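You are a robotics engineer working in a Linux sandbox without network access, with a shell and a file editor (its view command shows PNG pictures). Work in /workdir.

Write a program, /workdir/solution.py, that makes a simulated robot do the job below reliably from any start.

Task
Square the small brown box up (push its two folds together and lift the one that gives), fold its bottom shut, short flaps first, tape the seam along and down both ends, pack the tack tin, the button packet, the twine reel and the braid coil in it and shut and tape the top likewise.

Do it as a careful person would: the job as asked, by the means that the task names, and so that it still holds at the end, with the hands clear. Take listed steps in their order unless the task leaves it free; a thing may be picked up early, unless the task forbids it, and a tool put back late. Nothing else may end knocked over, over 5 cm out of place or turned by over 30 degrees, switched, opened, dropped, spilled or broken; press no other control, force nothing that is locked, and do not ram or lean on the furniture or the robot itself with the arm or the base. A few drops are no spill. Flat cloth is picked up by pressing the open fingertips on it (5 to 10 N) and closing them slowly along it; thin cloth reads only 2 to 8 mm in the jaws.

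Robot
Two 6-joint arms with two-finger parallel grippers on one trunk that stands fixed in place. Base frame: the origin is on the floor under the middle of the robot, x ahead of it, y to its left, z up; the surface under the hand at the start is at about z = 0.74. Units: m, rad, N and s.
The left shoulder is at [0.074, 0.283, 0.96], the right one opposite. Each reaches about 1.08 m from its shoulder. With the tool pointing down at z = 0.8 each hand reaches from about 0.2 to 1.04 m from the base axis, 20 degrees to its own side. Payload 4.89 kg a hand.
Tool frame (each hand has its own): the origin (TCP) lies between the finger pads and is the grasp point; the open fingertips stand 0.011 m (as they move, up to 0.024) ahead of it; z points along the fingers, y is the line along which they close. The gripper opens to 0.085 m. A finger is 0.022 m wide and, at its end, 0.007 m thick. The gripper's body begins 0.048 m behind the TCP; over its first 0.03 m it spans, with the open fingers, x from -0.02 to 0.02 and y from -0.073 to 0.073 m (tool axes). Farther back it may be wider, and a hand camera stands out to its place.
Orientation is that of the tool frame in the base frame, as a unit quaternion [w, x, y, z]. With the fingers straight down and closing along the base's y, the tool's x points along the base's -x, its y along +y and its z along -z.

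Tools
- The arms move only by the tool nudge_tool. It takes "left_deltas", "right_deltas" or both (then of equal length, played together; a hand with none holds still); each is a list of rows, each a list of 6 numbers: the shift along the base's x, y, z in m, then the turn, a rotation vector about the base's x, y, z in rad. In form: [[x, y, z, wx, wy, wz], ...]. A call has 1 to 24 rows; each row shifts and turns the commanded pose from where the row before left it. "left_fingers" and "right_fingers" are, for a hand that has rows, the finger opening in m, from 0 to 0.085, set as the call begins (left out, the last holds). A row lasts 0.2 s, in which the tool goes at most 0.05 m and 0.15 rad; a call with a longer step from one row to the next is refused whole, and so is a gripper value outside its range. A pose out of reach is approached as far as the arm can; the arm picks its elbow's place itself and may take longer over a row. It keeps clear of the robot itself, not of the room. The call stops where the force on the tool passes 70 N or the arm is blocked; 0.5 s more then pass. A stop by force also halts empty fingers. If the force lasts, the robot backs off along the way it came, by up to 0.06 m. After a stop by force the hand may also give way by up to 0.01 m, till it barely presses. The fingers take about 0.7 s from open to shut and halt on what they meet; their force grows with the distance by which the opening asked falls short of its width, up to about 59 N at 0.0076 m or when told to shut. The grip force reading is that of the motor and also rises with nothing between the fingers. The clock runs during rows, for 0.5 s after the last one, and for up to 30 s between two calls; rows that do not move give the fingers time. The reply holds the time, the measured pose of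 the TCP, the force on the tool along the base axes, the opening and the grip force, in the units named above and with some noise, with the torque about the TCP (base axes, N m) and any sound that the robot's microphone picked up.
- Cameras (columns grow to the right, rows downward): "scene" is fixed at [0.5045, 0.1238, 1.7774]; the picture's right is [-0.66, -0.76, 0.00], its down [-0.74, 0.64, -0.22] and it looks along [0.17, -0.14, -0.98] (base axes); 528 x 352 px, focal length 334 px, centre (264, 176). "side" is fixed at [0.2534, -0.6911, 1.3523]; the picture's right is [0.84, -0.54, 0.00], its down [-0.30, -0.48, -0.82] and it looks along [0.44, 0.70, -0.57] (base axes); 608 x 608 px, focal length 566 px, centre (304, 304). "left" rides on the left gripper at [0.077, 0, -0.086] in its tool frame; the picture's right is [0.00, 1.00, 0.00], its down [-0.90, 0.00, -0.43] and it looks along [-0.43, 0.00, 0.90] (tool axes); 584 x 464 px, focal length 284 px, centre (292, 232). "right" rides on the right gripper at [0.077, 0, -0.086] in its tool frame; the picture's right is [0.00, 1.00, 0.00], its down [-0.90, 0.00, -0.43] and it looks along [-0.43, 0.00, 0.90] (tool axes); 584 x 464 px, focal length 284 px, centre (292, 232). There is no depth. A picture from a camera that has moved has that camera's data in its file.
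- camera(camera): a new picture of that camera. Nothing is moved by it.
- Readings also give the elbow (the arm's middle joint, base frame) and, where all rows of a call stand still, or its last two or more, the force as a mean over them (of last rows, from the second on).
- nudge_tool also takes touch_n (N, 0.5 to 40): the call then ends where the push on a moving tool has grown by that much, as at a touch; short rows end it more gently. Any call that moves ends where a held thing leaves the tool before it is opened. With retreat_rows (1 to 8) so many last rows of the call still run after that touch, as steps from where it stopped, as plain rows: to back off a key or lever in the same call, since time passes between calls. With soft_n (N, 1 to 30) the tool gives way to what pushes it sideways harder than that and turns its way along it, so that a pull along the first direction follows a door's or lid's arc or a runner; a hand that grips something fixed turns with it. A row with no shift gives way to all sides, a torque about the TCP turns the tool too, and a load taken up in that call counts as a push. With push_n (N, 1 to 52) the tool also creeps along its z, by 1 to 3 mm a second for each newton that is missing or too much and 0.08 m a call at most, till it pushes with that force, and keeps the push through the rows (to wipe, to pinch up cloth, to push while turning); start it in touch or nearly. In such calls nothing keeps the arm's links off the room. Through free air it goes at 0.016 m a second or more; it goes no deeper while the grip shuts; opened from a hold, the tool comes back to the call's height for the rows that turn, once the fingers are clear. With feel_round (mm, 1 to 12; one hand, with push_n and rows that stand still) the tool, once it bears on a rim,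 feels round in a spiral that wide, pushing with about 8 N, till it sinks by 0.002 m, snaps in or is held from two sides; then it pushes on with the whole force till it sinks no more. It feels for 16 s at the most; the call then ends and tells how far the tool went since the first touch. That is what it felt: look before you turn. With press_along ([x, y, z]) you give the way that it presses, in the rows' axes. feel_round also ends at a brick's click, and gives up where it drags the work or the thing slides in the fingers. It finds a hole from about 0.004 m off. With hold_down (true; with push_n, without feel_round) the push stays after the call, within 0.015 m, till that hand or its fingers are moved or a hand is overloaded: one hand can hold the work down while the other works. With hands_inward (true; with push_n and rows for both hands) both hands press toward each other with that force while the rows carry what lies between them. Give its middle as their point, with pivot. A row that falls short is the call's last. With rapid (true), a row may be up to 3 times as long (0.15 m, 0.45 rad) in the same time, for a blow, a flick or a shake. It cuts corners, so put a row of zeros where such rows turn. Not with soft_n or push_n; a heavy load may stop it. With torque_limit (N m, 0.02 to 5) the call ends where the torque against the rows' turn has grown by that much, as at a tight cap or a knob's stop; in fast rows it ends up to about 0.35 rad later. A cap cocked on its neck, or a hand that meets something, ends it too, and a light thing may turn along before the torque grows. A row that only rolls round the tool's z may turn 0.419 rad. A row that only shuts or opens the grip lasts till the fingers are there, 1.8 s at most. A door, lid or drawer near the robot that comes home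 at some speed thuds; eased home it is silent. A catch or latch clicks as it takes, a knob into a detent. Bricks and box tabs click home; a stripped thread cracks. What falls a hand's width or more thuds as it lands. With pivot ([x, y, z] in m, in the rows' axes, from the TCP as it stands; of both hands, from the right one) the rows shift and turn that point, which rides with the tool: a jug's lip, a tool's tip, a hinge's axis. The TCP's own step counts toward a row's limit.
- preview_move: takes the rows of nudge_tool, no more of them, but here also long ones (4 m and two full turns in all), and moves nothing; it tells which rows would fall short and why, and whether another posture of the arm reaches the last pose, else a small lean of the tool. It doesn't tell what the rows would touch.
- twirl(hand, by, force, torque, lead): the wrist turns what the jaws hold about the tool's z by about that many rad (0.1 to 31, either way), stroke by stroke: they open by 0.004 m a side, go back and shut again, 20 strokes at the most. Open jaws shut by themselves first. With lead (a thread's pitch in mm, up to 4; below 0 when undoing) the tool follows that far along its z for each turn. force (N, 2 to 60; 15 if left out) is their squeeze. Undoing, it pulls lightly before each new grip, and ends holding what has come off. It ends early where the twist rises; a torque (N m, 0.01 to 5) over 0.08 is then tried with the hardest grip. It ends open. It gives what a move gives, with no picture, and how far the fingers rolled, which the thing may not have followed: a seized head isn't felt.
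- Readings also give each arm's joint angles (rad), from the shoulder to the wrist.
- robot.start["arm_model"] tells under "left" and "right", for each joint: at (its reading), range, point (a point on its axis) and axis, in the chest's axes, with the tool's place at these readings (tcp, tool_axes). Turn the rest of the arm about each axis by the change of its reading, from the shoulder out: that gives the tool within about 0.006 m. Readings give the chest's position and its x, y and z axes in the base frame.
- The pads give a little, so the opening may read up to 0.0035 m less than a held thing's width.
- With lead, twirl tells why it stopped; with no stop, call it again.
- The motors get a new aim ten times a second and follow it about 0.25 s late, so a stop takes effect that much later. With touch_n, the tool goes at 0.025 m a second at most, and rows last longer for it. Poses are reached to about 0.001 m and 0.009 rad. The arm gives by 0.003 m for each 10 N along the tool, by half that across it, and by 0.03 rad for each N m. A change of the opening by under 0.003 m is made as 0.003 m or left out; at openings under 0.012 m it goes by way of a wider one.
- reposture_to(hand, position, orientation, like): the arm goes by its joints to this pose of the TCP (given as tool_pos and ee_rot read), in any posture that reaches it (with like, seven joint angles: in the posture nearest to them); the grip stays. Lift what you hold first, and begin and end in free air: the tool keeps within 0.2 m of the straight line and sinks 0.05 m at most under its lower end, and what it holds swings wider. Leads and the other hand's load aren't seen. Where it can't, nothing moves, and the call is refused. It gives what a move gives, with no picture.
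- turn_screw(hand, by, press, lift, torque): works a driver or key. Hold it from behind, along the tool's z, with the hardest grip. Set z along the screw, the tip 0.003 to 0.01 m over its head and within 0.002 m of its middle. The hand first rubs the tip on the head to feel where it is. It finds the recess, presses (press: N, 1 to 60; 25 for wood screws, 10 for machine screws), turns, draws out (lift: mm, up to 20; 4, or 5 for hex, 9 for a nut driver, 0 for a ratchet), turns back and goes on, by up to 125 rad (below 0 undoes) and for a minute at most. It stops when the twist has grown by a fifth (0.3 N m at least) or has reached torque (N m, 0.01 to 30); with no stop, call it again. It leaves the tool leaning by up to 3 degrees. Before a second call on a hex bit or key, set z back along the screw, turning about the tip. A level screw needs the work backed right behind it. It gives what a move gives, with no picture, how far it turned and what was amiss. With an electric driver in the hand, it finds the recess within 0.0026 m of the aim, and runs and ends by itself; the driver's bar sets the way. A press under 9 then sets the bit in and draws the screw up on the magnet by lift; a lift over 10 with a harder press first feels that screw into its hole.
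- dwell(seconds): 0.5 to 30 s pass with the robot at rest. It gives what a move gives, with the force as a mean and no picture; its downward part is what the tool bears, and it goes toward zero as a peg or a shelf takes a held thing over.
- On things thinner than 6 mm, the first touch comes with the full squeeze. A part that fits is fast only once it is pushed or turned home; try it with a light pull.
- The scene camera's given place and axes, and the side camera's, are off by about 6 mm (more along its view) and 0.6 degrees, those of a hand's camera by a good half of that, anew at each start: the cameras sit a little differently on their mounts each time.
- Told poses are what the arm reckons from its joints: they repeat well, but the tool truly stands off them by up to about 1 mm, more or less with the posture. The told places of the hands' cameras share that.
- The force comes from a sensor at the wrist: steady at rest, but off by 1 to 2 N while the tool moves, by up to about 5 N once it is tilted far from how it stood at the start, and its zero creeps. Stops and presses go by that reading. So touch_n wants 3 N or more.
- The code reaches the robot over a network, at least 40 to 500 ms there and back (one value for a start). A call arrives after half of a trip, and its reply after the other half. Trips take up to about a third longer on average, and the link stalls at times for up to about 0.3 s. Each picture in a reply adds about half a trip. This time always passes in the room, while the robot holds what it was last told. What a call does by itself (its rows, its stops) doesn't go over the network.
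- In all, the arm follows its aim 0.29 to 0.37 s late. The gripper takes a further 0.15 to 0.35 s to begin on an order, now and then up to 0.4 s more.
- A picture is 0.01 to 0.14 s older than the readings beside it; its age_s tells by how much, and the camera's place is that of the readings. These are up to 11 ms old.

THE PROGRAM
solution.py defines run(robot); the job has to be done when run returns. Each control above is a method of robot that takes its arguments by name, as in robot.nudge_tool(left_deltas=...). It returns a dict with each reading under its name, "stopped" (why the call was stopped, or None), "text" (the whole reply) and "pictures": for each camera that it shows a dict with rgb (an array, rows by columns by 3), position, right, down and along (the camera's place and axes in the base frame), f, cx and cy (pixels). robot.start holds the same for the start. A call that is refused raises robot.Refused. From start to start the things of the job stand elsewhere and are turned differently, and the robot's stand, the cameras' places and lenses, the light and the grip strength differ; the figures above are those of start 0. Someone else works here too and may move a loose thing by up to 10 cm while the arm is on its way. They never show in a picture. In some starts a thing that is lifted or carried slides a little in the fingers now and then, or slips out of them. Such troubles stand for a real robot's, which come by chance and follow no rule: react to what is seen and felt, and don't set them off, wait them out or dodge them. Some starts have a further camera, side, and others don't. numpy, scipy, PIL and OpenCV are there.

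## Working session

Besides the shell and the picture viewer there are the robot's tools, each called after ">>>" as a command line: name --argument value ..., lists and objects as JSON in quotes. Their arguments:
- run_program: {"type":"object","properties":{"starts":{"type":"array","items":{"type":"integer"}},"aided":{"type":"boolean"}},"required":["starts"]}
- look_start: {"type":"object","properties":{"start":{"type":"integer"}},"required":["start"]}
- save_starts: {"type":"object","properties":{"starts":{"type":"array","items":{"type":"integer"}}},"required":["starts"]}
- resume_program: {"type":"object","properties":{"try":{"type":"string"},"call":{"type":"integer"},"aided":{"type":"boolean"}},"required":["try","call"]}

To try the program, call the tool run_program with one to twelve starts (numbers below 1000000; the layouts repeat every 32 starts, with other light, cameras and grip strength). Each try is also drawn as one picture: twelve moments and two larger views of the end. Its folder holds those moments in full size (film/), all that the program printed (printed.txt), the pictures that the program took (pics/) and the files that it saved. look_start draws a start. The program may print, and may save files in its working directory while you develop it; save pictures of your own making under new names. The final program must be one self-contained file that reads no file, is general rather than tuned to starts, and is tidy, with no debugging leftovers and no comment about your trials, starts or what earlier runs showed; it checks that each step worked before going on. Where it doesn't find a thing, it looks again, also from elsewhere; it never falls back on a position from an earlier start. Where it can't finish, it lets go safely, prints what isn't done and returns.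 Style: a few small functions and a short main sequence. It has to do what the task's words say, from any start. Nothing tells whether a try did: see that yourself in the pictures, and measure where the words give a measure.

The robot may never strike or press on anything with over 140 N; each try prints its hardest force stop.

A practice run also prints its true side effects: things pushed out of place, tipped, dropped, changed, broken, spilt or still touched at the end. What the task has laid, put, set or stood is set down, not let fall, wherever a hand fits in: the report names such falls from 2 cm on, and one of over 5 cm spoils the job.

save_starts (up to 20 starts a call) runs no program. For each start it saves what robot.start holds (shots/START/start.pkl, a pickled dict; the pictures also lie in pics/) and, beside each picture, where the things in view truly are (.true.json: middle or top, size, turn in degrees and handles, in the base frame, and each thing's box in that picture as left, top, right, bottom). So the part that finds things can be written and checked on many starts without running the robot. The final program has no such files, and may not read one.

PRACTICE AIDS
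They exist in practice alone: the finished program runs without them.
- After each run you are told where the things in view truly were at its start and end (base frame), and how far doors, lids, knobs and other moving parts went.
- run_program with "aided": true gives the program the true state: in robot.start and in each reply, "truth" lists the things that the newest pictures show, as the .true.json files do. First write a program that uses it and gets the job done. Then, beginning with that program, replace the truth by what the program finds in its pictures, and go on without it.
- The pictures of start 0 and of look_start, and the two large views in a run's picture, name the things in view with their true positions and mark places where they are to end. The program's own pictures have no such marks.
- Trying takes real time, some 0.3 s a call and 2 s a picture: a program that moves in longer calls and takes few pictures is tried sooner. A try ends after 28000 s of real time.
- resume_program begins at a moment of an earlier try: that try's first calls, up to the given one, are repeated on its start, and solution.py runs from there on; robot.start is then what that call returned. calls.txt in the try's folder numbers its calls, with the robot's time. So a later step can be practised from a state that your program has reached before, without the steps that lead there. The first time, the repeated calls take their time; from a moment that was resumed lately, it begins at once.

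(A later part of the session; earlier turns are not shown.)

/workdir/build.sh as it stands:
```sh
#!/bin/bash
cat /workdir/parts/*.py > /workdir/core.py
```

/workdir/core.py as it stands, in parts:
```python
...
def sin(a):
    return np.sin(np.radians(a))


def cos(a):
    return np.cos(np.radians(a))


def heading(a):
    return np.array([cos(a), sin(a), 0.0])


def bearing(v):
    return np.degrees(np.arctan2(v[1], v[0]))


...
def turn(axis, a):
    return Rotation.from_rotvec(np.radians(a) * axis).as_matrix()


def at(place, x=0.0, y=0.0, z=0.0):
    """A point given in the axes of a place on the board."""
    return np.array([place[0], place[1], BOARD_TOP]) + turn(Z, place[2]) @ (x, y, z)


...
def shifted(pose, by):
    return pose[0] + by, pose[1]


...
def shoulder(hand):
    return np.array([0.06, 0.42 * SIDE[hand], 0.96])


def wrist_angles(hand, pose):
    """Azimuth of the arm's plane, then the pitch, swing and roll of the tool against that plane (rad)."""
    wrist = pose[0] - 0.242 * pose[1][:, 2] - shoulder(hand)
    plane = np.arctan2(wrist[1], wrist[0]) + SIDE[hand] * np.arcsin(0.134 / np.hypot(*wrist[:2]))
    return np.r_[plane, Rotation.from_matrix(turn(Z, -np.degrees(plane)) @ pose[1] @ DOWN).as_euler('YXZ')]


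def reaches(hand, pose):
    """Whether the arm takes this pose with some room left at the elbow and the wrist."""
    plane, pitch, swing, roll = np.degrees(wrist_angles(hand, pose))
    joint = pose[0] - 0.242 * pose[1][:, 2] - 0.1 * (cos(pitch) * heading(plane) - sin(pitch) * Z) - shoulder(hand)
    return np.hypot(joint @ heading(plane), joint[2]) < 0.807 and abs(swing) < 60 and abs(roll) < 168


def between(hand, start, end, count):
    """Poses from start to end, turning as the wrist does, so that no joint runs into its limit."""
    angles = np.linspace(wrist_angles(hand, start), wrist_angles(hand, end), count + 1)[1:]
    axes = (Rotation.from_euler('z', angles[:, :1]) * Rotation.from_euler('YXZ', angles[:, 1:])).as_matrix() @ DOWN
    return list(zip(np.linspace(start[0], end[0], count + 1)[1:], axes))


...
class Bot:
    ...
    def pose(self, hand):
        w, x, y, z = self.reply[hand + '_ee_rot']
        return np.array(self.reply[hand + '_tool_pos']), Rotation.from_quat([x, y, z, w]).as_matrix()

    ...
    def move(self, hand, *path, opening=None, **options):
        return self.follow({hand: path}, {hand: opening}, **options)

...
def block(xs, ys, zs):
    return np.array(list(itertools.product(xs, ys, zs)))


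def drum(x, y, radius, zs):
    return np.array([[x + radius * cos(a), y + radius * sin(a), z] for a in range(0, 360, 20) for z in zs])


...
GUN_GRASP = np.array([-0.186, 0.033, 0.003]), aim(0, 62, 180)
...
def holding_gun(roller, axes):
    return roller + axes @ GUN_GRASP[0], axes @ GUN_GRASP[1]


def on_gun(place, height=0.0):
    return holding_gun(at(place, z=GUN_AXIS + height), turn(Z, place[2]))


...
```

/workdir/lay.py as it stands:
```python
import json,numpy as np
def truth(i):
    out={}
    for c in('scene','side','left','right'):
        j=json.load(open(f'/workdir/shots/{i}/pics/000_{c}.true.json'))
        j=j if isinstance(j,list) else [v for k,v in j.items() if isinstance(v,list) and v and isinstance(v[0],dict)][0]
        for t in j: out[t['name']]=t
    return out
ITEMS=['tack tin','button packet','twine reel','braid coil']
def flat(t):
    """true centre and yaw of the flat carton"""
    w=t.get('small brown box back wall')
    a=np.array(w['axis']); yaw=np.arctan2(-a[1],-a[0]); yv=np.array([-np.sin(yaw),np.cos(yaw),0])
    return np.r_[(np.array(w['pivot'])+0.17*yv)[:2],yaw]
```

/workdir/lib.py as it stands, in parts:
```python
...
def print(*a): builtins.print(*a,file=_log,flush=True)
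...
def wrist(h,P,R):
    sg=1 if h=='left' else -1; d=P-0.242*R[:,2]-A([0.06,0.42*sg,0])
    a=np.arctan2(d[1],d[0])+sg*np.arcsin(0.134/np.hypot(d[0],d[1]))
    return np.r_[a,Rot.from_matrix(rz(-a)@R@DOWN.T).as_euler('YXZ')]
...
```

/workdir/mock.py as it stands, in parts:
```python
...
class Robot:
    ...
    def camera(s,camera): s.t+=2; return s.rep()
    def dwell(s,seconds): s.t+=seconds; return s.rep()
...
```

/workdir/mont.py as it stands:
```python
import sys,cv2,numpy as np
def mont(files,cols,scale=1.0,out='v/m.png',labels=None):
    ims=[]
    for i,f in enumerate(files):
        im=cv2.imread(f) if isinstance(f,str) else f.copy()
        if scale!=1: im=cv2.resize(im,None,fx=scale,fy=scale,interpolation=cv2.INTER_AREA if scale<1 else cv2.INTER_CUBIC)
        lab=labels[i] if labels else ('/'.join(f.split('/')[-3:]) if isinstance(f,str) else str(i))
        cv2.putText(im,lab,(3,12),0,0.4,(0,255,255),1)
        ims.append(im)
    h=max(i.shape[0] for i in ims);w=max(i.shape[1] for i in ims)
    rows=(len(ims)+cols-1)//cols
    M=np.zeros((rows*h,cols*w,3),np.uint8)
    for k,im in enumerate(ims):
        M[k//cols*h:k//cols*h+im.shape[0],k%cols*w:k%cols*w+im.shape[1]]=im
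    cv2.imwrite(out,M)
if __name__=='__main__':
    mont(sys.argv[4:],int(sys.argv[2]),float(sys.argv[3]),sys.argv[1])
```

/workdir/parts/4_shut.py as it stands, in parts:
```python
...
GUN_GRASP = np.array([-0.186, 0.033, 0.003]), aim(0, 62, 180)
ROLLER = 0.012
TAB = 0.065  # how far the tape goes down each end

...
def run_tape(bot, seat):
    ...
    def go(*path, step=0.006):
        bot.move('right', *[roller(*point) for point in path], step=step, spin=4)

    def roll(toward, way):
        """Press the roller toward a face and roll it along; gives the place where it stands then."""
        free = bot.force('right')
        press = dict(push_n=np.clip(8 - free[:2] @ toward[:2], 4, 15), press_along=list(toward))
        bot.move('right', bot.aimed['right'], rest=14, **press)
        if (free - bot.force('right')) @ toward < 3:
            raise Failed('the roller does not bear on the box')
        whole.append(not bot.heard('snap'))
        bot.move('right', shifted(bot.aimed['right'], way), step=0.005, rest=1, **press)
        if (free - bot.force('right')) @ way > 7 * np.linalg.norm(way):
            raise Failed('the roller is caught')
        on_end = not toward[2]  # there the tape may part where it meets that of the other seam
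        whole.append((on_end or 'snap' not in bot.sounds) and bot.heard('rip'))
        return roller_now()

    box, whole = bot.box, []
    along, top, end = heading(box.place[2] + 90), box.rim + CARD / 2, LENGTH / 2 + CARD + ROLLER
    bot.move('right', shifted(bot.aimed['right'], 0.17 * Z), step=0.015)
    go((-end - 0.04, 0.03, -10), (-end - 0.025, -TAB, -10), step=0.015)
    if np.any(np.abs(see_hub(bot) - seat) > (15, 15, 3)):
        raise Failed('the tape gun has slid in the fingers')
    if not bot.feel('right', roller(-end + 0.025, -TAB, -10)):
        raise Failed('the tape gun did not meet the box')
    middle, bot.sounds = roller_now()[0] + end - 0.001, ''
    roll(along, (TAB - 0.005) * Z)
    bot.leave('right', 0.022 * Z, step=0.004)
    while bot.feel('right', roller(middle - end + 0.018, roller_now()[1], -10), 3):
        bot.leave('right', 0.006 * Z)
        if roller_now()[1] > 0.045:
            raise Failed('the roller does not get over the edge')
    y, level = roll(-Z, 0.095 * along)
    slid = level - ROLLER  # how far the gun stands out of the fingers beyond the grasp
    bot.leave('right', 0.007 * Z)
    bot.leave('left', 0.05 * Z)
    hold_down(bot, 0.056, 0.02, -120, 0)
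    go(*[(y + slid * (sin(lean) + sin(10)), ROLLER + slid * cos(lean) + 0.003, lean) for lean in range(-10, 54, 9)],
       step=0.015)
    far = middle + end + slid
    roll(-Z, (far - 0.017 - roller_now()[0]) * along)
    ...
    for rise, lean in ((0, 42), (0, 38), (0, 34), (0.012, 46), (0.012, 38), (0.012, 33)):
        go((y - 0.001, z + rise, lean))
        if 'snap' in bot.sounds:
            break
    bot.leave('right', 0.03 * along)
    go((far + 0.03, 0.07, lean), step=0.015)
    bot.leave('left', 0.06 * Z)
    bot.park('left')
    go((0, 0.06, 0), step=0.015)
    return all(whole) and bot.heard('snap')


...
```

View /workdir/v/m.png

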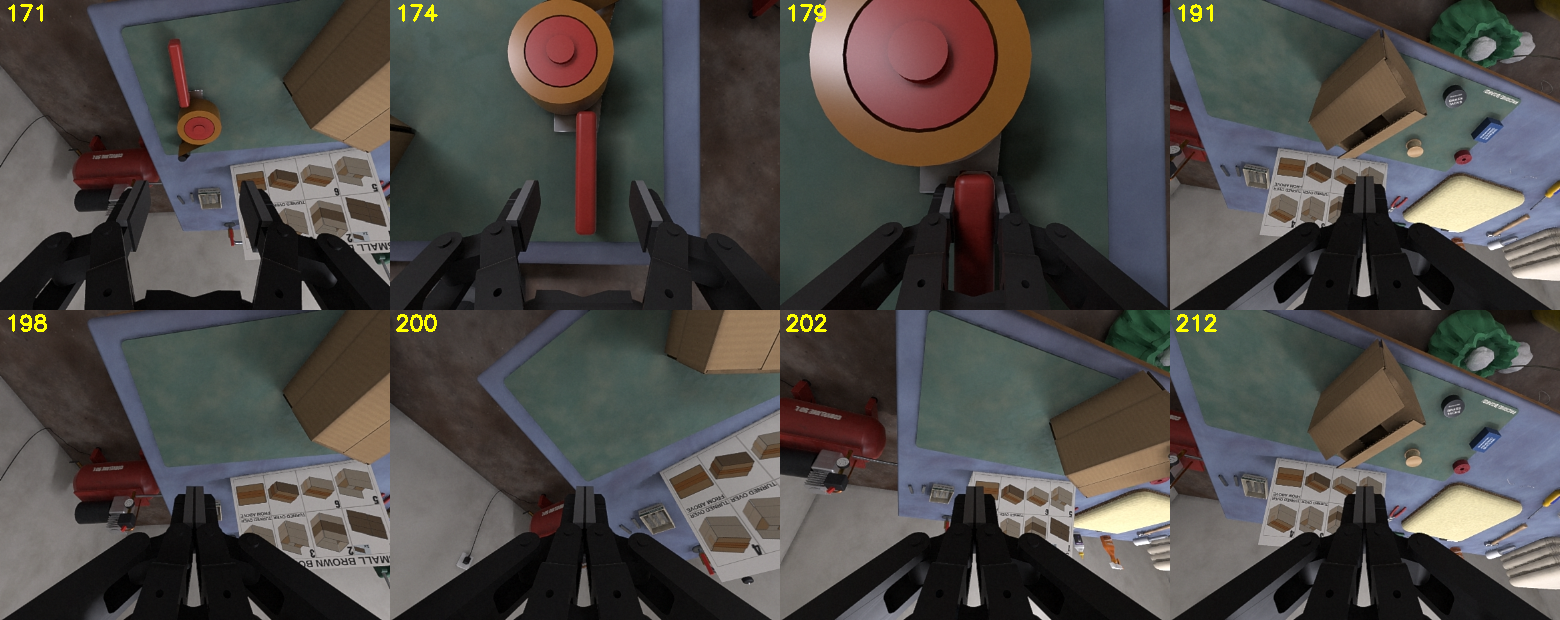

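```bash
cd /workdir && python3 - <<'E'
import glob
cams=[l.split() for l in open('runs/055_start343/calls.txt') if 'camera' in l]
fs=[f.split('/')[-1] for f in sorted(glob.glob('runs/055_start343/pics/*.png')) if not f.split('/')[-1].startswith('000')]
print(len(cams),len(fs))
for c,f in list(zip(cams,fs))[17:32]: print(c,f)
E
head -3 runs/055_start343/calls.txt; sed -n '100,137p' runs/055_start343/calls.txt | tr '\n' ';'; ls runs/056_start343; grep -n -i -E "slip|STOP|thud|!!" runs/056_start343/log.txt | head; grep -l "left the tool" runs/*/log.txt
```

```text
52 52
['78', '181.1', 's', 'camera'] 101_right.png
['87', '215.1', 's', 'camera'] 112_right.png
['96', '242.3', 's', 'camera'] 123_right.png
['102', '255.8', 's', 'camera'] 130_right.png
['105', '263.8', 's', 'camera'] 134_right.png
['109', '271.6', 's', 'camera'] 138_right.png
['115', '293.8', 's', 'camera'] 146_right.png
['131', '343.0', 's', 'camera'] 164_right.png
['137', '356.6', 's', 'camera'] 171_right.png
['140', '364.5', 's', 'camera'] 174_right.png
['144', '372.1', 's', 'camera'] 179_right.png
['155', '399.4', 's', 'camera'] 191_right.png
['161', '413.5', 's', 'camera'] 198_right.png
['163', '416.5', 's', 'camera'] 200_right.png
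['165', '420.3', 's', 'camera'] 202_right.png
1 2.2 s nudge_tool
2 2.4 s camera
3 4.6 s nudge_tool
100 254.1 s nudge_tool;101 255.7 s nudge_tool;102 255.8 s camera;103 262.4 s nudge_tool;104 263.6 s nudge_tool;105 263.8 s camera;106 265.5 s nudge_tool;107 268.5 s nudge_tool;108 271.5 s nudge_tool;109 271.6 s camera;110 274.9 s nudge_tool;111 278.1 s nudge_tool;112 283.7 s nudge_tool;113 289.5 s nudge_tool;114 293.6 s nudge_tool;115 293.8 s camera;116 297.2 s nudge_tool;117 299.1 s nudge_tool;118 300.2 s nudge_tool;119 303.2 s nudge_tool;120 307.9 s nudge_tool;121 313.5 s nudge_tool;122 319.1 s nudge_tool;123 324.7 s nudge_tool;124 326.7 s nudge_tool;125 329.0 s nudge_tool;126 331.4 s nudge_tool;127 333.2 s nudge_tool;128 335.0 s nudge_tool;129 340.6 s nudge_tool;130 342.8 s nudge_tool;131 343.0 s camera;132 346.0 s nudge_tool;133 350.0 s nudge_tool;134 352.2 s nudge_tool;135 354.8 s nudge_tool;136 356.4 s nudge_tool;137 356.6 s camera;calls.txt
ck_0.pkl
ck_1.pkl
ck_2.pkl
ck_3.pkl
ck_4.pkl
ck_5.pkl
film
film.png
fit01.jpg
fit01.pkl
fit02.jpg
fit02.pkl
fit03.jpg
fit03.pkl
fit04.jpg
fit04.pkl
fit05.jpg
fit05.pkl
fit06.jpg
fit06.pkl
fit07.jpg
fit07.pkl
fit08.jpg
fit08.pkl
fit09.jpg
fit09.pkl
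fit10.jpg
fit10.pkl
fit11.jpg
fit11.pkl
fit12.jpg
fit12.pkl
fit13.jpg
fit13.pkl
fit14.jpg
fit14.pkl
fit15.jpg
fit15.pkl
fit16.jpg
fit16.pkl
fit17.jpg
fit17.pkl
fit18.jpg
fit18.pkl
fit19.jpg
fit19.pkl
fit20.jpg
fit20.pkl
fit21.jpg
fit21.pkl
fit22.jpg
fit22.pkl
fit23.jpg
fit23.pkl
fit24.jpg
fit24.pkl
fit25.jpg
fit25.pkl
fit26.jpg
fit26.pkl
log.txt
pics
printed.txt
solution.py
truths.pkl
52:35 t62 slide_flat:457 |r [.77 -.221 .794] F[0 0 -1] STOP stopped in row 3 (right hand): the held thing left the tool; the commanded pose is now the measured one
154:124 t321 run_tape:842 |l [.636 -.16 .953] F[-1 1 0] STOP stopped in row 3 (left hand): the held thing left the tool; the commanded pose is now the measured one
174:144 t386 lay_gun:785 |r [.743 -.528 .971] F[1 0 -1] HEARD thud STOP stopped in row 19 (right hand): the held thing left the tool; the commanded pose is now the measured one gun[.787 -.522 .775]/-2/0
175:!! Trouble: it slipped out of the fingers
196:161 SEAT [207  83 114] y-394.4 z-141.1 lean89.9 Ft1.5 Fz1.2 thud  inhand[-1.  1.  1.] ([0.692, -0.196], -30.0)
runs/009_start5/log.txt
runs/016_start5/log.txt
runs/024_start5/log.txt
runs/029_start5/log.txt
runs/033_start5/log.txt
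runs/036_start5/log.txt
runs/037_start16/log.txt
runs/037_start5/log.txt
runs/037_start6/log.txt
runs/038_start5/log.txt
runs/041_start5/log.txt
runs/042_start5/log.txt
runs/044_start16/log.txt
runs/045_start16/log.txt
runs/046_start6/log.txt
runs/047_start6/log.txt
runs/048_start0/log.txt
runs/048_start21/log.txt
runs/048_start3/log.txt
runs/048_start8/log.txt
runs/049_start1/log.txt
runs/049_start11/log.txt
runs/049_start12/log.txt
runs/049_start15/log.txt
runs/049_start32/log.txt
runs/049_start53/log.txt
runs/051_start106/log.txt
runs/051_start109/log.txt
runs/051_start110/log.txt
runs/051_start113/log.txt
runs/051_start114/log.txt
runs/051_start115/log.txt
runs/054_start135/log.txt
runs/054_start140/log.txt
runs/054_start156/log.txt
runs/054_start53/log.txt
runs/056_start343/log.txt
runs/056_start344/log.txt
runs/056_start346/log.txt
```

```bash
cd /workdir && grep -n -E "thud" runs/0[45]*/log.txt | grep -v SEAT | cut -c1-330 | sed 's/the commanded pose is now the measured one//; s/STOP stopped in//' | head -50; echo; grep -c "slid in" runs/0[45]*/printed.txt | grep -v ':0'; grep -c "slipped" runs/0[45]*/printed.txt | grep -v ':0'
```

```text
runs/041_start5/log.txt:230:248 t711 g:17 |r [.603 -.45 1.016] F[0 0 -5] HEARD thud, thud in[.391 -.027 .101]/-68/0 gun[.602 -.406 1.002]/83/44
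runs/045_start16/log.txt:432:409 t1107 lay_gun:768 |r [.836 -.675 1.038] F[-1 0 0] HEARD thud  row 16 (right hand): the held thing left the tool;  gun[.885 -.684 .775]/0/0
runs/045_start16/log.txt:462:432 t1158 take_gun:762 |r [.84 -.7 .978] F[0 1 0] HEARD thud  row 12 (right hand): the held thing left the tool; 
runs/046_start6/log.txt:94:162 t464 lay_gun:768 |r [.794 -.615 1.095] F[1 0 1] HEARD thud  row 11 (right hand): the held thing left the tool;  gun[.836 -.591 .775]/12/0
runs/046_start6/log.txt:159:220 t626 lay_gun:768 |r [.796 -.618 .909] F[0 0 1] HEARD thud  row 24 (right hand): the held thing left the tool;  gun[.833 -.606 .775]/-4/0
runs/049_start1/log.txt:505:427 t1285 lay_gun:769 |r [.731 -.666 .907] F[-1 0 0] HEARD thud  row 24 (right hand): the held thing left the tool;  gun[.773 -.655 .775]/-4/0
runs/049_start15/log.txt:189:162 t472 lay_gun:769 |r [.839 -.544 1.105] F[-1 -1 1] HEARD thud  row 4 (right hand): the held thing left the tool;  gun[.885 -.53 .775]/30/0
runs/049_start32/log.txt:269:223 t589 put_in:986 |r [.62 .069 .968] F[0 0 0] HEARD thud  row 15 (right hand): the held thing left the tool;  packet[.612 .093 .761]/18/0
runs/049_start32/log.txt:366:303 t770 put_in:986 |r [.612 -.004 .969] F[0 0 0] HEARD thud  row 14 (right hand): the held thing left the tool;  coil[.607 .022 .758]/-68/0
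runs/049_start53/log.txt:148:127 t376 lay_gun:769 |r [.682 -.582 .995] F[2 -1 0] HEARD thud  row 17 (right hand): the held thing left the tool;  gun[.723 -.573 .775]/0/0
runs/051_start113/log.txt:149:128 t362 lay_gun:773 |r [.789 -.52 .891] F[1 1 1] HEARD thud  row 24 (right hand): the held thing left the tool;  gun[.832 -.507 .775]/0/0
runs/054_start135/log.txt:139:110 t297 run_tape:824 |r [.837 -.576 .981] F[0 0 0] HEARD thud  row 12 (right hand): the held thing left the tool;  gun[.877 -.543 .775]/3/0
runs/056_start343/log.txt:174:144 t386 lay_gun:785 |r [.743 -.528 .971] F[1 0 -1] HEARD thud  row 19 (right hand): the held thing left the tool;  gun[.787 -.522 .775]/-2/0

runs/044_start16/printed.txt:4
runs/045_start16/printed.txt:2
runs/046_start6/printed.txt:1
runs/049_start1/printed.txt:2
runs/049_start15/printed.txt:1
runs/049_start32/printed.txt:1
runs/050_start100/printed.txt:2
runs/050_start98/printed.txt:2
runs/054_start53/printed.txt:1
runs/055_start343/printed.txt:1
runs/055_start346/printed.txt:2
runs/040_start5/printed.txt:1
runs/045_start16/printed.txt:2
runs/046_start6/printed.txt:2
runs/048_start3/printed.txt:2
runs/048_start8/printed.txt:1
runs/049_start1/printed.txt:1
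runs/049_start15/printed.txt:1
runs/049_start32/printed.txt:2
runs/049_start53/printed.txt:1
runs/050_start98/printed.txt:1
runs/051_start113/printed.txt:2
runs/054_start135/printed.txt:2
runs/055_start340/printed.txt:1
runs/055_start343/printed.txt:1
runs/055_start345/printed.txt:1
runs/055_start346/printed.txt:1
runs/056_start343/printed.txt:1
```

```bash
cd /workdir && cat > solution.py <<'E'
import numpy as np
def run(robot):
    r=robot.start
    print({k:r[k] for k in ('time_s','right_tool_pos','right_ee_rot','right_grip_width','stopped','heard') if k in r})
    for i in range(4):
        r=robot.camera(camera='scene')
        print(r.get('time_s'),r.get('heard'),[ (x['centre'],x['yaw'],x['tilt']) for x in r.get('truth',[]) if 'gun' in x['name']])
        r=robot.dwell(seconds=0.5); print(r.get('heard'))
E
```

```text
(no output)
```

>>> resume_program --try "055_start343" --call 147 --aided true

```text
start 343: the program ran to its end; ended at 386 s after 8 calls; force stops 0; side effects: trim gun on the floor; trim carton back bottom is still touched; trim carton front bottom is still touched; picture: runs/057_start343/film.png
truly, at the start (base frame, m): small brown box middle [0.776, -0.116, 0.748], turned -89.0 degrees; tack tin middle [0.648, 0.046, 0.761], turned 125.0 degrees; small brown box inside top [0.734, -0.116, 0.819], turned -89.0 degrees; button packet middle [0.712, 0.223, 0.761], turned -178.0 degrees; twine reel middle [0.859, 0.044, 0.765], turned 123.0 degrees; braid coil middle [0.845, 0.243, 0.758], turned 162.0 degrees; small brown box back bottom flap middle [0.694, -0.256, 0.757], turned to 0.0 degrees (shut 90.0, open 0.0); small brown box front bottom flap middle [0.693, -0.117, 0.748], turned to 0.0 degrees (shut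 90.0, open 0.0); small brown box right bottom flap middle [0.699, -0.287, 0.75], turned to -0.0 degrees (shut 90.0, open 0.0); small brown box left bottom flap middle [0.696, -0.086, 0.754], turned to 0.0 degrees (shut 90.0, open 0.0); small brown box back wall middle [0.778, -0.255, 0.757], turned to 178.0 degrees (shut 90.0, open 0.0); packing board middle [0.782, -0.186, 0.743], turned -89.0 degrees; small brown box right wall middle [0.779, -0.286, 0.75], turned to 2.0 degrees (shut 90.0, open 0.0); small brown box left wall middle [0.776, -0.085, 0.754], turned to 2.0 degrees (shut 90.0, open 0.0); small brown box back top flap middle [0.862, -0.254, 0.757], turned to 0.0 degrees (shut 90.0, open 0.0); small brown box right top flap middle [0.858, -0.285, 0.75], turned to -0.0 degrees (shut 90.0, open 0.0)
truly, at the end (base frame, m): small brown box middle [0.656, -0.256, 0.865], turned -29.0 degrees; tack tin middle [0.647, 0.046, 0.761], turned 125.0 degrees; small brown box inside top [0.692, -0.193, 0.907], turned -29.0 degrees; button packet middle [0.712, 0.223, 0.761], turned -178.0 degrees; twine reel middle [0.858, 0.045, 0.765], turned 123.0 degrees; braid coil middle [0.845, 0.243, 0.758], turned 162.0 degrees; small brown box left bottom flap middle [0.635, -0.162, 0.909], turned to 90.0 degrees (shut 90.0, open 0.0); small brown box left wall middle [0.604, -0.144, 0.865], turned to 89.2 degrees (shut 90.0, open 0.0); small brown box back bottom flap middle [0.711, -0.163, 0.913], turned to 90.3 degrees (shut 90.0, open 0.0); small brown box front bottom flap middle [0.674, -0.225, 0.913], turned to 90.3 degrees (shut 90.0, open 0.0); small brown box back wall middle [0.729, -0.132, 0.865], turned to 90.8 degrees (shut 90.0, open 0.0); small brown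 box right bottom flap middle [0.75, -0.226, 0.909], turned to 90.0 degrees (shut 90.0, open 0.0); small brown box left top flap middle [0.604, -0.144, 0.785], turned to 0.0 degrees (shut 90.0, open 0.0); small brown box back top flap middle [0.728, -0.132, 0.781], turned to 0.9 degrees (shut 90.0, open 0.0); small brown box front top flap middle [0.657, -0.255, 0.781], turned to 0.9 degrees (shut 90.0, open 0.0); small brown box right wall middle [0.781, -0.244, 0.865], turned to 89.2 degrees (shut 90.0, open 0.0)
truly, parts that move: small brown box back bottom flap turns from 90 (shut) to 0 (open) degrees: 0 at the start, -1.9 to 90.3 on the way, 90.3 at the end; small brown box front bottom flap turns from 90 (shut) to 0 (open) degrees: 0 at the start, 0 to 90.3 on the way, 90.3 at the end; small brown box right bottom flap turns from 90 (shut) to 0 (open) degrees: -0 at the start, -0 to 146.3 on the way, 90 at the end; small brown box left bottom flap turns from 90 (shut) to 0 (open) degrees: 0 at the start, 0 to 144.6 on the way, 90 at the end; small brown box back wall turns from 90 (shut) to 0 (open) degrees: 178 at the start, 45 to 178 on the way, 90.8 at the end; small brown box right wall turns from 90 (shut) to 0 (open) degrees: 2 at the start, 2 to 135 on the way, 89.2 at the end; small brown box left wall turns from 90 (shut) to 0 (open) degrees: 2 at the start, 2 to 135 on the way, 89.2 at the end; small brown box back top flap turns from 90 (shut) to 0 (open) degrees: 0 at the start, 0 to 1 on the way, 0.9 at the end
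{'time_s': 380.1, 'right_tool_pos': [0.7409, -0.525, 1.0041], 'right_ee_rot': [-0.001, 0.972, 0.005, 0.234], 'right_grip_width': 0.0, 'stopped': None, 'heard': 'thud'}
None None []
None
None None []
None
None None []
None
None None []
None
```

```bash
cd /workdir && cat > solution.py <<'E'
import numpy as np
def run(robot):
    r=robot.start
    print({k:r[k] for k in ('time_s','right_tool_pos','right_ee_rot','right_grip_width','stopped','heard') if k in r},[ (x['centre'],x['yaw'],x['tilt']) for x in r.get('truth',[]) if 'gun' in x['name']])
    for i in range(4):
        r=robot.camera(camera='scene')
        print(r.get('time_s'),r.get('heard'),[ (x['centre'],x['yaw'],x['tilt']) for x in r.get('truth',[]) if 'gun' in x['name']])
E
```

```text
(no output)
```

>>> resume_program --try "055_start343" --call 146 --aided true

```text
start 343: the program ran to its end; ended at 379 s after 4 calls; force stops 0; side effects: trim gun on the floor; trim carton back bottom is still touched; trim carton front bottom is still touched; picture: runs/058_start343/film.png
truly, at the start (base frame, m): small brown box middle [0.776, -0.116, 0.748], turned -89.0 degrees; tack tin middle [0.648, 0.046, 0.761], turned 125.0 degrees; small brown box inside top [0.734, -0.116, 0.819], turned -89.0 degrees; button packet middle [0.712, 0.223, 0.761], turned -178.0 degrees; twine reel middle [0.859, 0.044, 0.765], turned 123.0 degrees; braid coil middle [0.845, 0.243, 0.758], turned 162.0 degrees; small brown box back bottom flap middle [0.694, -0.256, 0.757], turned to 0.0 degrees (shut 90.0, open 0.0); small brown box front bottom flap middle [0.693, -0.117, 0.748], turned to 0.0 degrees (shut 90.0, open 0.0); small brown box right bottom flap middle [0.699, -0.287, 0.75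], turned to -0.0 degrees (shut 90.0, open 0.0); small brown box left bottom flap middle [0.696, -0.086, 0.754], turned to 0.0 degrees (shut 90.0, open 0.0); small brown box back wall middle [0.778, -0.255, 0.757], turned to 178.0 degrees (shut 90.0, open 0.0); packing board middle [0.782, -0.186, 0.743], turned -89.0 degrees; small brown box right wall middle [0.779, -0.286, 0.75], turned to 2.0 degrees (shut 90.0, open 0.0); small brown box left wall middle [0.776, -0.085, 0.754], turned to 2.0 degrees (shut 90.0, open 0.0); small brown box back top flap middle [0.862, -0.254, 0.757], turned to 0.0 degrees (shut 90.0, open 0.0); small brown box right top flap middle [0.858, -0.285, 0.75], turned to -0.0 degrees (shut 90.0, open 0.0)
truly, at the end (base frame, m): small brown box middle [0.656, -0.256, 0.865], turned -29.0 degrees; tack tin middle [0.647, 0.046, 0.761], turned 125.0 degrees; small brown box inside top [0.692, -0.193, 0.907], turned -29.0 degrees; button packet middle [0.712, 0.223, 0.761], turned -178.0 degrees; twine reel middle [0.858, 0.045, 0.765], turned 123.0 degrees; braid coil middle [0.845, 0.243, 0.758], turned 162.0 degrees; small brown box left bottom flap middle [0.635, -0.162, 0.909], turned to 90.0 degrees (shut 90.0, open 0.0); small brown box left wall middle [0.604, -0.144, 0.865], turned to 89.2 degrees (shut 90.0, open 0.0); small brown box back bottom flap middle [0.711, -0.163, 0.913], turned to 90.3 degrees (shut 90.0, open 0.0); small brown box front bottom flap middle [0.674, -0.225, 0.913], turned to 90.3 degrees (shut 90.0, open 0.0); small brown box back wall middle [0.729, -0.132, 0.865], turned to 90.8 degrees (shut 90.0, open 0.0); small brown box right bottom flap middle [0.75, -0.226, 0.909], turned to 90.0 degrees (shut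 90.0, open 0.0); small brown box left top flap middle [0.604, -0.144, 0.785], turned to 0.0 degrees (shut 90.0, open 0.0); small brown box back top flap middle [0.728, -0.132, 0.781], turned to 0.9 degrees (shut 90.0, open 0.0); small brown box front top flap middle [0.657, -0.255, 0.781], turned to 0.9 degrees (shut 90.0, open 0.0); small brown box right wall middle [0.781, -0.244, 0.865], turned to 89.2 degrees (shut 90.0, open 0.0)
truly, parts that move: small brown box back bottom flap turns from 90 (shut) to 0 (open) degrees: 0 at the start, -1.9 to 90.3 on the way, 90.3 at the end; small brown box front bottom flap turns from 90 (shut) to 0 (open) degrees: 0 at the start, 0 to 90.3 on the way, 90.3 at the end; small brown box right bottom flap turns from 90 (shut) to 0 (open) degrees: -0 at the start, -0 to 146.3 on the way, 90 at the end; small brown box left bottom flap turns from 90 (shut) to 0 (open) degrees: 0 at the start, 0 to 144.6 on the way, 90 at the end; small brown box back wall turns from 90 (shut) to 0 (open) degrees: 178 at the start, 45 to 178 on the way, 90.8 at the end; small brown box right wall turns from 90 (shut) to 0 (open) degrees: 2 at the start, 2 to 135 on the way, 89.2 at the end; small brown box left wall turns from 90 (shut) to 0 (open) degrees: 2 at the start, 2 to 135 on the way, 89.2 at the end; small brown box back top flap turns from 90 (shut) to 0 (open) degrees: 0 at the start, 0 to 1 on the way, 0.9 at the end
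{'time_s': 378.3, 'right_tool_pos': [0.7406, -0.5248, 0.9739], 'right_ee_rot': [-0.001, 0.972, 0.005, 0.235], 'right_grip_width': 0.0, 'stopped': 'stopped in row 12 (right hand): the held thing left the tool; the commanded pose is now the measured one'} []
None None []
None None []
None None []
None None []
```

```bash
cd /workdir && ls runs/058_start343/pics runs/058_start343/film; python3 mont.py v/m.png 3 1 $(ls runs/058_start343/pics/*scene.png | tail -5) runs/058_start343/pics/000_right.png
```

```text
runs/058_start343/film:
00_0s.png
01_30s.png
02_50s.png
03_79s.png
04_103s.png
05_130s.png
06_168s.png
07_205s.png
08_264s.png
09_331s.png
10_379s.png
11_379s.png

runs/058_start343/pics:
183_scene.json
183_scene.png
184_scene.json
184_scene.png
185_scene.json
185_scene.png
186_scene.json
186_scene.png[ WARN:0@0.046] global loadsave.cpp:275 findDecoder imread_('runs/058_start343/pics/000_right.png'): can't open/read file: check file path/integrity
Traceback (most recent call last):
  File "/workdir/mont.py", line 17, in <module>
    mont(sys.argv[4:],int(sys.argv[2]),float(sys.argv[3]),sys.argv[1])
    ~~~~^^^^^^^^^^^^^^^^^^^^^^^^^^^^^^^^^^^^^^^^^^^^^^^^^^^^^^^^^^^^^^
  File "/workdir/mont.py", line 10, in mont
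    h=max(i.shape[0] for i in ims);w=max(i.shape[1] for i in ims)
  File "/workdir/mont.py", line 10, in <genexpr>
    h=max(i.shape[0] for i in ims);w=max(i.shape[1] for i in ims)
          ^^^^^^^
AttributeError: 'NoneType' object has no attribute 'shape'
```

View /workdir/v/m.png

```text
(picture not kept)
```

```bash
cd /workdir && python3 mont.py v/m.png 2 1.2 $(ls runs/058_start343/pics/*scene.png | tail -4)
```

```text
(no output)
```

View /workdir/v/m.png

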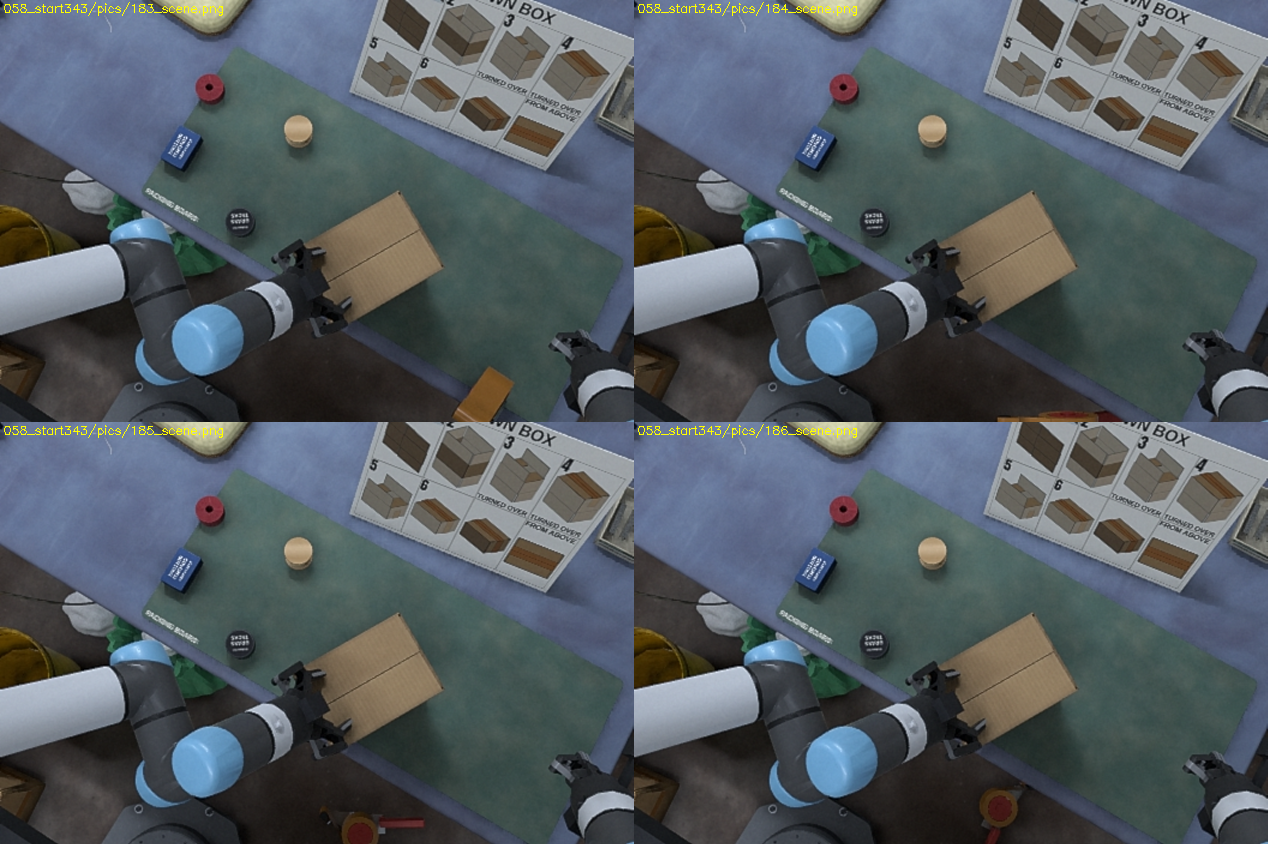

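```bash
cd /workdir && grep -n -E "run_tape" runs/056_start344/log.txt | cut -c1-170 | head -24; cat mock.py | head -70
```

```text
136:108 t294 run_tape:826 |r [.784 -.519 .978] F[0 -1 -4] gun[.829 -.502 .975]/0/1
137:109 t300 run_tape:827 |r [.846 -.431 1.038] F[0 -1 -4] gun[.835 -.387 1.022]/88/32
138:110 t306 run_tape:827 |r [.909 -.341 1.099] F[0 -1 -4] gun[.895 -.336 1.053]/147/76
139:111 t310 run_tape:827 |r [.922 -.297 1.028] F[0 -1 -4] gun[.931 -.298 .981]/146/91
142:113 t314 run_tape:830 |r [.901 -.286 1.028] F[0 -1 -4] TOUCH gun[.911 -.287 .981]/146/91
143:114 t318 run_tape:833 |r [.895 -.283 1.029] F[5 -4 -4] gun[.907 -.285 .983]/144/91
144:115 t322 run_tape:833 |r [.892 -.281 1.089] F[6 -4 -5] HEARD rip, rip gun[.904 -.284 1.042]/142/91
145:116 t324 run_tape:834 |r [.891 -.279 1.11] F[0 -1 -4] HEARD rip gun[.901 -.281 1.063]/144/91
146:117 t325 run_tape:835 |r [.889 -.278 1.11] F[0 -1 -4]
147:118 t329 run_tape:839 |r [.889 -.279 1.104] F[2 -2 4] gun[.899 -.28 1.057]/144/91
148:119 t334 run_tape:839 |r [.806 -.232 1.103] F[1 -2 4] HEARD rip, rip, rip gun[.816 -.233 1.057]/150/90
149:120 t336 run_tape:841 |r [.807 -.231 1.108] F[0 -1 -4] gun[.817 -.233 1.061]/150/90
150:121 t337 run_tape:842 |l [.691 -.161 .956] F[-2 0 0] STOP stopped in row 4 (left hand): the held thing left the tool; the commanded pose is now the measured one
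151:122 t339 run_tape:842 |l [.69 -.161 .979] F[-2 0 0]
155:126 t353 run_tape:844 |r [.638 -.135 1.068] F[0 -2 -3] gun[.679 -.155 1.055]/-29/90
156:127 t357 run_tape:847 |r [.637 -.135 1.062] F[-1 -1 4] gun[.679 -.155 1.05]/-29/90
157:128 t362 run_tape:847 |r [.549 -.085 1.059] F[0 -2 4] HEARD rip, rip, rip gun[.59 -.105 1.048]/-31/89
158:129 t365 run_tape:848 |r [.53 -.074 1.057] F[0 -1 -3] gun[.571 -.094 1.045]/-31/89
159:130 t366 run_tape:849 |r [.53 -.075 1.045] F[0 -1 -2] gun[.571 -.095 1.033]/-31/89
160:131 t370 run_tape:850 |r [.538 -.08 1.044] F[-6 1 -2] HEARD rip gun[.578 -.099 1.03]/-31/89
161:132 t373 run_tape:850 |r [.54 -.08 1.] F[-6 2 -2] HEARD rip gun[.58 -.1 .986]/-31/89
162:133 t375 run_tape:853 |r [.565 -.094 1.021] F[-6 2 -4] HEARD snap gun[.602 -.113 .998]/-31/89
163:134 t377 run_tape:856 |r [.541 -.081 1.022] F[0 -2 -3] gun[.579 -.1 1.]/-31/89
164:135 t380 run_tape:857 |r [.533 -.077 1.145] F[0 -1 -4] gun[.571 -.095 1.123]/-30/89
"""offline run of core.py on ideal things: reach, joint limits, clearances per step"""
import sys,re,numpy as np,kin,lay
from scipy.spatial.transform import Rotation as Rot
src=open('/workdir/core.py').read()
src=re.sub(r"raise Failed\((?!f'the \{thing.shape.name\} is out|stop)",'str(',src)
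G={}; exec(compile(src,'core','exec'),G); A=np.array
SKIP={'nudge_tool','go','follow','move','move_both','feel','press','grip','release','roll','<listcomp>','<lambda>','find','stick','leave','swing','tip','persist','look','<dictcomp>','attempt','retry','again'}
class Robot:
    def __init__(s):
        s.P={'left':(A([0.65,0.35,1.0]),G['DOWN']),'right':(A([0.65,-0.25,1.0]),G['DOWN'])}; s.w={'left':.085,'right':.085}; s.start=s.rep(); s.W={}; s.pts=None; s.n=0; s.t=0
    def rep(s):
        r={'stopped':None,'heard':'rip snap','pictures':{k:dict(rgb=np.zeros((9,9,3)),position=np.zeros(3)) for k in('left','right','scene')},'time_s':0}
        for h,(p,R) in s.P.items():
            q=Rot.from_matrix(R).as_quat(); r[h+'_tool_pos']=p; r[h+'_ee_rot']=[q[3],*q[:3]]; r[h+'_contact_force']=[0,0,0]; r[h+'_grip_width']=s.w[h]; r[h+'_grip_force']=20
        return r
    def camera(s,camera): s.t+=2; return s.rep()
    def dwell(s,seconds): s.t+=seconds; return s.rep()
    def nudge_tool(s,**a):
        f=sys._getframe(1); names=[]
        while f and f.f_code.co_name!='run':
            if f.f_code.co_name not in SKIP: names.append(f.f_code.co_name+(':%d'%f.f_lineno if not names else ''))
            f=f.f_back
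        tag='<'.join(names[:2]); s.n+=1
        n=len(next(v for k,v in a.items() if 'deltas' in k)); assert n<=24; s.t+=0.2*n+0.8
        for i in range(n):
            for h in s.P:
                if h+'_deltas' in a:
                    d=A(a[h+'_deltas'][i]); assert np.linalg.norm(d[:3])<=0.05 and np.linalg.norm(d[3:])<=0.15,(tag,d)
                    s.P[h]=(s.P[h][0]+d[:3],Rot.from_rotvec(d[3:]).as_matrix()@s.P[h][1])
            if i%2 and i<n-1: continue
            K={h:kin.ik(h,*s.P[h]) for h in s.P}
            def note(k,v,x=''):
                if v>s.W.get((tag,k),(-9,))[0]: s.W[(tag,k)]=(v,x)
            for h,k in K.items():
                if h+'_deltas' not in a: continue
                q=k['q']; h=h[0]
                note(h+'L',k['L']-0.809); note(h+'j4',q[2]-2.8); note(h+'j5',max(q[3]-4.72,-1.1-q[3])); note(h+'j7',abs(q[5])-3.0); note(h+'j6',abs(q[4]-1.571)-1.25)
                v,x=kin.low(k,s.edge); note(h+'low',0.02-v,x)
                if s.pts is not None and not any(w in tag for w in('stand_up','lay_on_end','slide_box')):
                    for nm,(p,e,r) in kin.caps(k).items():
                        X=p+(e-p)*np.linspace(0,1,6)[:,None]; note(h+'box',0.0-(np.linalg.norm(X[:,None]-s.pts,axis=2).min()-r),nm)
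            g=kin.gap(K['left'],K['right']); note('gap',0.02-g[0],g[1]+'/'+g[2])
        return s.rep()
def layout(i):
    t=lay.truth(i); T={3:(0.884,-0.312),12:(0.871,-0.306)}
    b=T[i] if i in T else t['packing board']['centre'][:2]
    try: f=lay.flat(t); f=A([*(f[:2]+0.07*G['heading'](np.degrees(f[2])+90)[:2]),np.degrees(f[2])])
    except: f=A([b[0]-0.005,b[1]+0.07,0])
    return A([*b,0.]),f,{n:A([*t[n]['centre'][:2],t[n]['yaw']]) for n in lay.ITEMS}
def run(i):
    board,flat,items=layout(i); r=Robot(); r.edge=board[0]-0.2; first=[1]
    def mfit(pic,shape,guess,spread,hidden=()):
        g=A(guess,float)
        if shape.name=='board': return board
        if shape.name=='flat box' and first: first.pop(); g[:3]=flat; r.flat=flat
        if shape.name=='flat box': g[:3]=flat
        if shape.name in items: g=items.pop(shape.name)
        B=shape.model(*g)
        if shape.name=='box':
            r.pts=None
            if len(B)>1:
                bx=r.bot.box; P=[G['at'](bx.place,x,y,z) for x in np.linspace(-.074,.074,7) for y in np.linspace(-.104,.104,9) for z in np.linspace(0,bx.rim,9) if abs(x)>.07 or abs(y)>.1]
                for b in B[1:]:
                    e=sorted([b[1]-b[0],b[2]-b[0],b[4]-b[0]],key=np.linalg.norm); P+=[b[0]+e[0]/2+e[1]*u+e[2]*v for u in np.linspace(0,1,6) for v in np.linspace(0,1,14)]
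                r.pts=A(P)
        return g
    def mpic(bot,camera): r.bot=bot; r.t+=2
    G['see_hub']=lambda bot:np.zeros(3); G['fit']=mfit; G['picture']=mpic; r.Refused=KeyError
    try: G['run'](r)
    except G['Failed'] as e: print(i,'FAILED',e)
```

```bash
cd /workdir && python3 - <<'E'
import re
def sub(f,a,b):
    s=open(f).read(); assert s.count(a)==1,(f,a,s.count(a)); open(f,'w').write(s.replace(a,b))
f='parts/1_base.py'
sub(f,'''def reaches(hand, pose):
    """Whether the arm takes this pose with some room left at the elbow and the wrist."""
    plane, pitch, swing, roll = np.degrees(wrist_angles(hand, pose))
    joint = pose[0] - 0.242 * pose[1][:, 2] - 0.1 * (cos(pitch) * heading(plane) - sin(pitch) * Z) - shoulder(hand)
    return np.hypot(joint @ heading(plane), joint[2]) < 0.807 and abs(swing) < 60 and abs(roll) < 168
''','''def stretch(hand, pose):
    """The length that the upper arm and the forearm have to span; straight, they span 0.812."""
    plane, pitch = np.degrees(wrist_angles(hand, pose)[:2])
    joint = pose[0] - 0.242 * pose[1][:, 2] - 0.1 * (cos(pitch) * heading(plane) - sin(pitch) * Z) - shoulder(hand)
    return np.hypot(joint @ heading(plane), joint[2])


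def reaches(hand, pose):
    """Whether the arm takes this pose with some room left at the elbow and the wrist."""
    swing, roll = np.degrees(wrist_angles(hand, pose)[2:])
    return stretch(hand, pose) < 0.807 and abs(swing) < 60 and abs(roll) < 168


def within_reach(hand, pose):
    """The pose, drawn toward the shoulder where the arm is too short for it."""
    return shifted(pose, 1.2 * max(0, stretch(hand, pose) - 0.809) * heading(bearing(shoulder(hand) - pose[0])))
''')
sub(f,'''    return list(zip(np.linspace(start[0], end[0], count + 1)[1:], axes))''','''    return [within_reach(hand, pose) for pose in zip(np.linspace(start[0], end[0], count + 1)[1:], axes)]''')
f='parts/4_shut.py'
sub(f,'''ROLLER = 0.012
''','''GUN_WEIGHT = 4.5
ROLLER = 0.012
''')
sub(f,'''        press = dict(push_n=np.clip(8 - free[:2] @ toward[:2], 4, 15), press_along=list(toward))''','''        zero = free + GUN_WEIGHT * Z  # the force sensor's own error
        press = dict(push_n=np.clip(8 - zero @ toward, 4, 15), press_along=list(toward))''')
sub(f,'''middle - end + 0.018, roller_now''','''middle - end + 0.024, roller_now''')
sub(f,'''roll(-Z, 0.095 * along)''','''roll(-Z, 0.09 * along)''')
sub(f,'''    bot.move('right', shifted(bot.aimed['right'], 0.17 * Z), step=0.015)
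    go((-end - 0.04, 0.03, -10), (-end - 0.025, -TAB, -10), step=0.015)
''','''    lifted, before = shifted(bot.aimed['right'], 0.07 * Z), (-end - 0.04, 0.03, -10)
    bot.move('right', lifted, step=0.015)
    go(before, (-end - 0.025, -TAB, -10), step=0.015)
''')
sub(f,'''    go((0, 0.06, 0), step=0.015)
''','''    go((0, 0.06, 0), before, step=0.015)
    bot.move('right', lifted, step=0.015, spin=4)
''')
E
./build.sh; python3 mock.py 3 5 12 16 23 | grep -v 'box ' | cut -c1-220 | head -60; sed -n '/^def take(/,/^def set_down/p' core.py | head -5; grep -n -E "stopped|Trouble|Not" runs/055_start340/printed.txt | head -4
```

```text
calls 323 time 1069.8
lift_fold:502<square_up                llow   n=5 0.006@23:kn 0.006@16:kn 0.006@12:kn
lift_fold:504<square_up                llow   n=5 0.008@23:kn 0.008@16:kn 0.008@12:kn
lift_fold:506<square_up                llow   n=5 0.008@23:kn 0.008@16:kn 0.008@12:kn
lift_fold:508<square_up                llow   n=5 0.008@23:kn 0.008@16:kn 0.008@12:kn
lift_fold:513<square_up                llow   n=5 0.006@23:kn 0.006@16:kn 0.006@12:kn
lift_fold:516<square_up                llow   n=5 0.006@23:kn 0.006@16:kn 0.006@12:kn
bend:690<fold_short_flaps              gap    n=3 0.009@16:w3/w2 0.007@3:w3/w2 0.006@12:w3/w2
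bend:697<fold_short_flaps              gap    n=3 0.009@16:w3/w2 0.006@3:w3/w2 0.005@12:w3/w2
bend:690<fold_flaps                    gap    n=5 0.009@23:kn/kn 0.009@16:kn/kn 0.009@12:kn/kn
bend:697<fold_flaps                    gap    n=5 0.006@23:kn/kn 0.006@16:kn/kn 0.006@12:kn/kn
set_down:980<bring_near                llow   n=5 0.028@3:bx 0.016@16:bx 0.009@23:kn
set_down:982<bring_near                llow   n=5 0.028@3:bx 0.016@16:bx 0.009@23:kn
set_down:980<put_in                    rlow   n=5 0.001@23:kn 0.001@16:kn 0.001@12:kn
set_down:982<put_in                    rlow   n=5 0.001@23:kn 0.001@16:kn 0.001@12:kn
set_down:980<bring_near                rlow   n=1 0.004@12:kn
set_down:982<bring_near                rlow   n=1 0.004@12:kn
bend:698<fold_short_flaps              gap    n=1 0.002@16:w3/w2
def take(bot, thing):
    """Pick a thing up; gives the hand and the pose in which it closed on it."""
    name = thing.shape.name
    hand, pose = choose_grasp(bot, thing)
    if hand == 'left':
1:Trouble: it slipped out of the fingers
2:Trouble: right hand out of reach, approached as far as the arm can
3:Trouble: right hand out of reach, approached as far as the arm can
4:Trouble: right hand out of reach, approached as far as the arm can
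```

```bash
cd /workdir && cat > clr.py <<'E'
from core import *
import lay
G=np.vstack([block(np.linspace(-.294,-.157,8),(.022,.044),(-.015,.015)),drum(-.102,.06,.0525,(-.024,.024)),drum(0,0,.012,(-.026,.026)),block((-.0125,),(.025,),(-.026,.026)),block(np.linspace(-.16,0,6),(-.01,.03),(-.028,.028))])
for lift in (0.2,0.1,0.08):
  for rim in (0.167,0.099):
    out=[]
    for bx,by in ((0.77,-0.16),(0.782,-0.186),(0.88,-0.33),(0.88,-0.18),(0.76,-0.33)):
      for dy,dx,dyaw in ((0,0,0),(0.08,0,0),(0.05,-0.04,25)):
        place=np.array([max(bx-.075,.68),min(by+.05,-.2),60]); gun=np.array([bx+.14+dx,by-.375+dy,dyaw])
        along=heading(150); top=rim+.002; end=.116; lean=-10
        nose, blade = -cos(lean) * Z - sin(lean) * along, sin(lean) * Z - cos(lean) * along
        b=holding_gun(at(place,0,-end-.04,top+.03),np.column_stack([nose,blade,np.cross(nose,blade)]))
        m=9;lo=9
        for p,R in between('right',on_gun(gun,lift),b,40):
            A=R@GUN_GRASP[1].T; P=(G-GUN_GRASP[0])@A.T+p
            q=(P-at(place))@turn(Z,60); d=np.maximum(np.abs(q-(0,0,top/2))-(.074,.104,top/2),0)
            m=min(m,np.linalg.norm(d,axis=1).min()); lo=min(lo,q[:,2].min())
        out.append('%d/%d'%(m*1000,lo*1000))
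    print(lift,rim,' '.join(out))
E
python3 clr.py
```

```text
0.2 0.167 26/187 25/187 24/187 26/187 25/187 25/187 27/187 26/187 25/187 26/187 25/187 25/187 27/187 26/187 25/187
0.2 0.099 31/119 30/119 30/119 31/119 30/119 30/119 32/119 31/119 31/119 31/119 30/119 30/119 32/119 31/119 31/119
0.1 0.167 0/107 0/107 8/107 4/107 0/107 11/107 15/107 0/107 11/107 2/107 0/107 11/107 15/107 0/107 11/107
0.1 0.099 23/105 21/105 21/105 23/105 23/105 22/105 24/105 23/105 22/105 23/105 23/105 22/105 24/105 23/105 22/105
0.08 0.167 0/87 0/87 1/88 4/87 0/87 6/88 11/87 0/87 7/88 1/87 0/87 6/88 11/87 0/87 6/88
0.08 0.099 20/86 6/85 19/86 21/86 10/86 20/86 22/86 21/86 20/86 21/86 9/86 20/86 22/86 21/86 20/86
```

```bash
cd /workdir && sed -i 's/^for lift in (0.2,0.1,0.08):/for lift,oy,oz in ((0.1,.04,.08),(0.1,.06,.06),(0.1,.07,.03),(0.12,.06,.06),(0.12,.05,.07),(0.13,.06,.03)):/; s/-end-.04,top+.03/-end-oy,top+oz/; s/for rim in (0.167,0.099)/for rim in (0.167,)/; s/print(lift,rim/print(lift,oy,oz,round(stretch("right",b),3)/' clr.py && python3 clr.py
```

```text
0.1 0.04 0.08 0.708 8/108 0/108 19/108 20/108 0/108 32/108 42/108 11/108 41/108 16/108 0/108 29/108 42/108 11/108 41/108
0.1 0.06 0.06 0.717 9/108 0/107 17/108 19/108 0/107 29/108 40/108 14/107 35/108 18/108 0/107 27/108 40/108 14/107 34/108
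0.1 0.07 0.03 0.715 9/107 0/107 12/107 17/107 0/107 13/107 20/107 11/107 14/107 16/107 0/107 13/107 20/107 11/107 14/107
0.12 0.06 0.06 0.717 17/127 0/127 24/127 27/127 3/127 36/127 45/127 19/127 40/127 24/127 1/127 33/127 45/127 19/127 39/127
0.12 0.05 0.07 0.713 17/127 0/127 25/128 27/127 3/127 38/128 49/127 20/127 47/128 24/127 2/127 35/128 49/127 19/127 46/128
0.13 0.06 0.03 0.705 13/136 0/136 19/136 21/136 2/136 19/136 24/136 16/136 20/136 20/136 1/136 19/136 24/136 16/136 20/136
```

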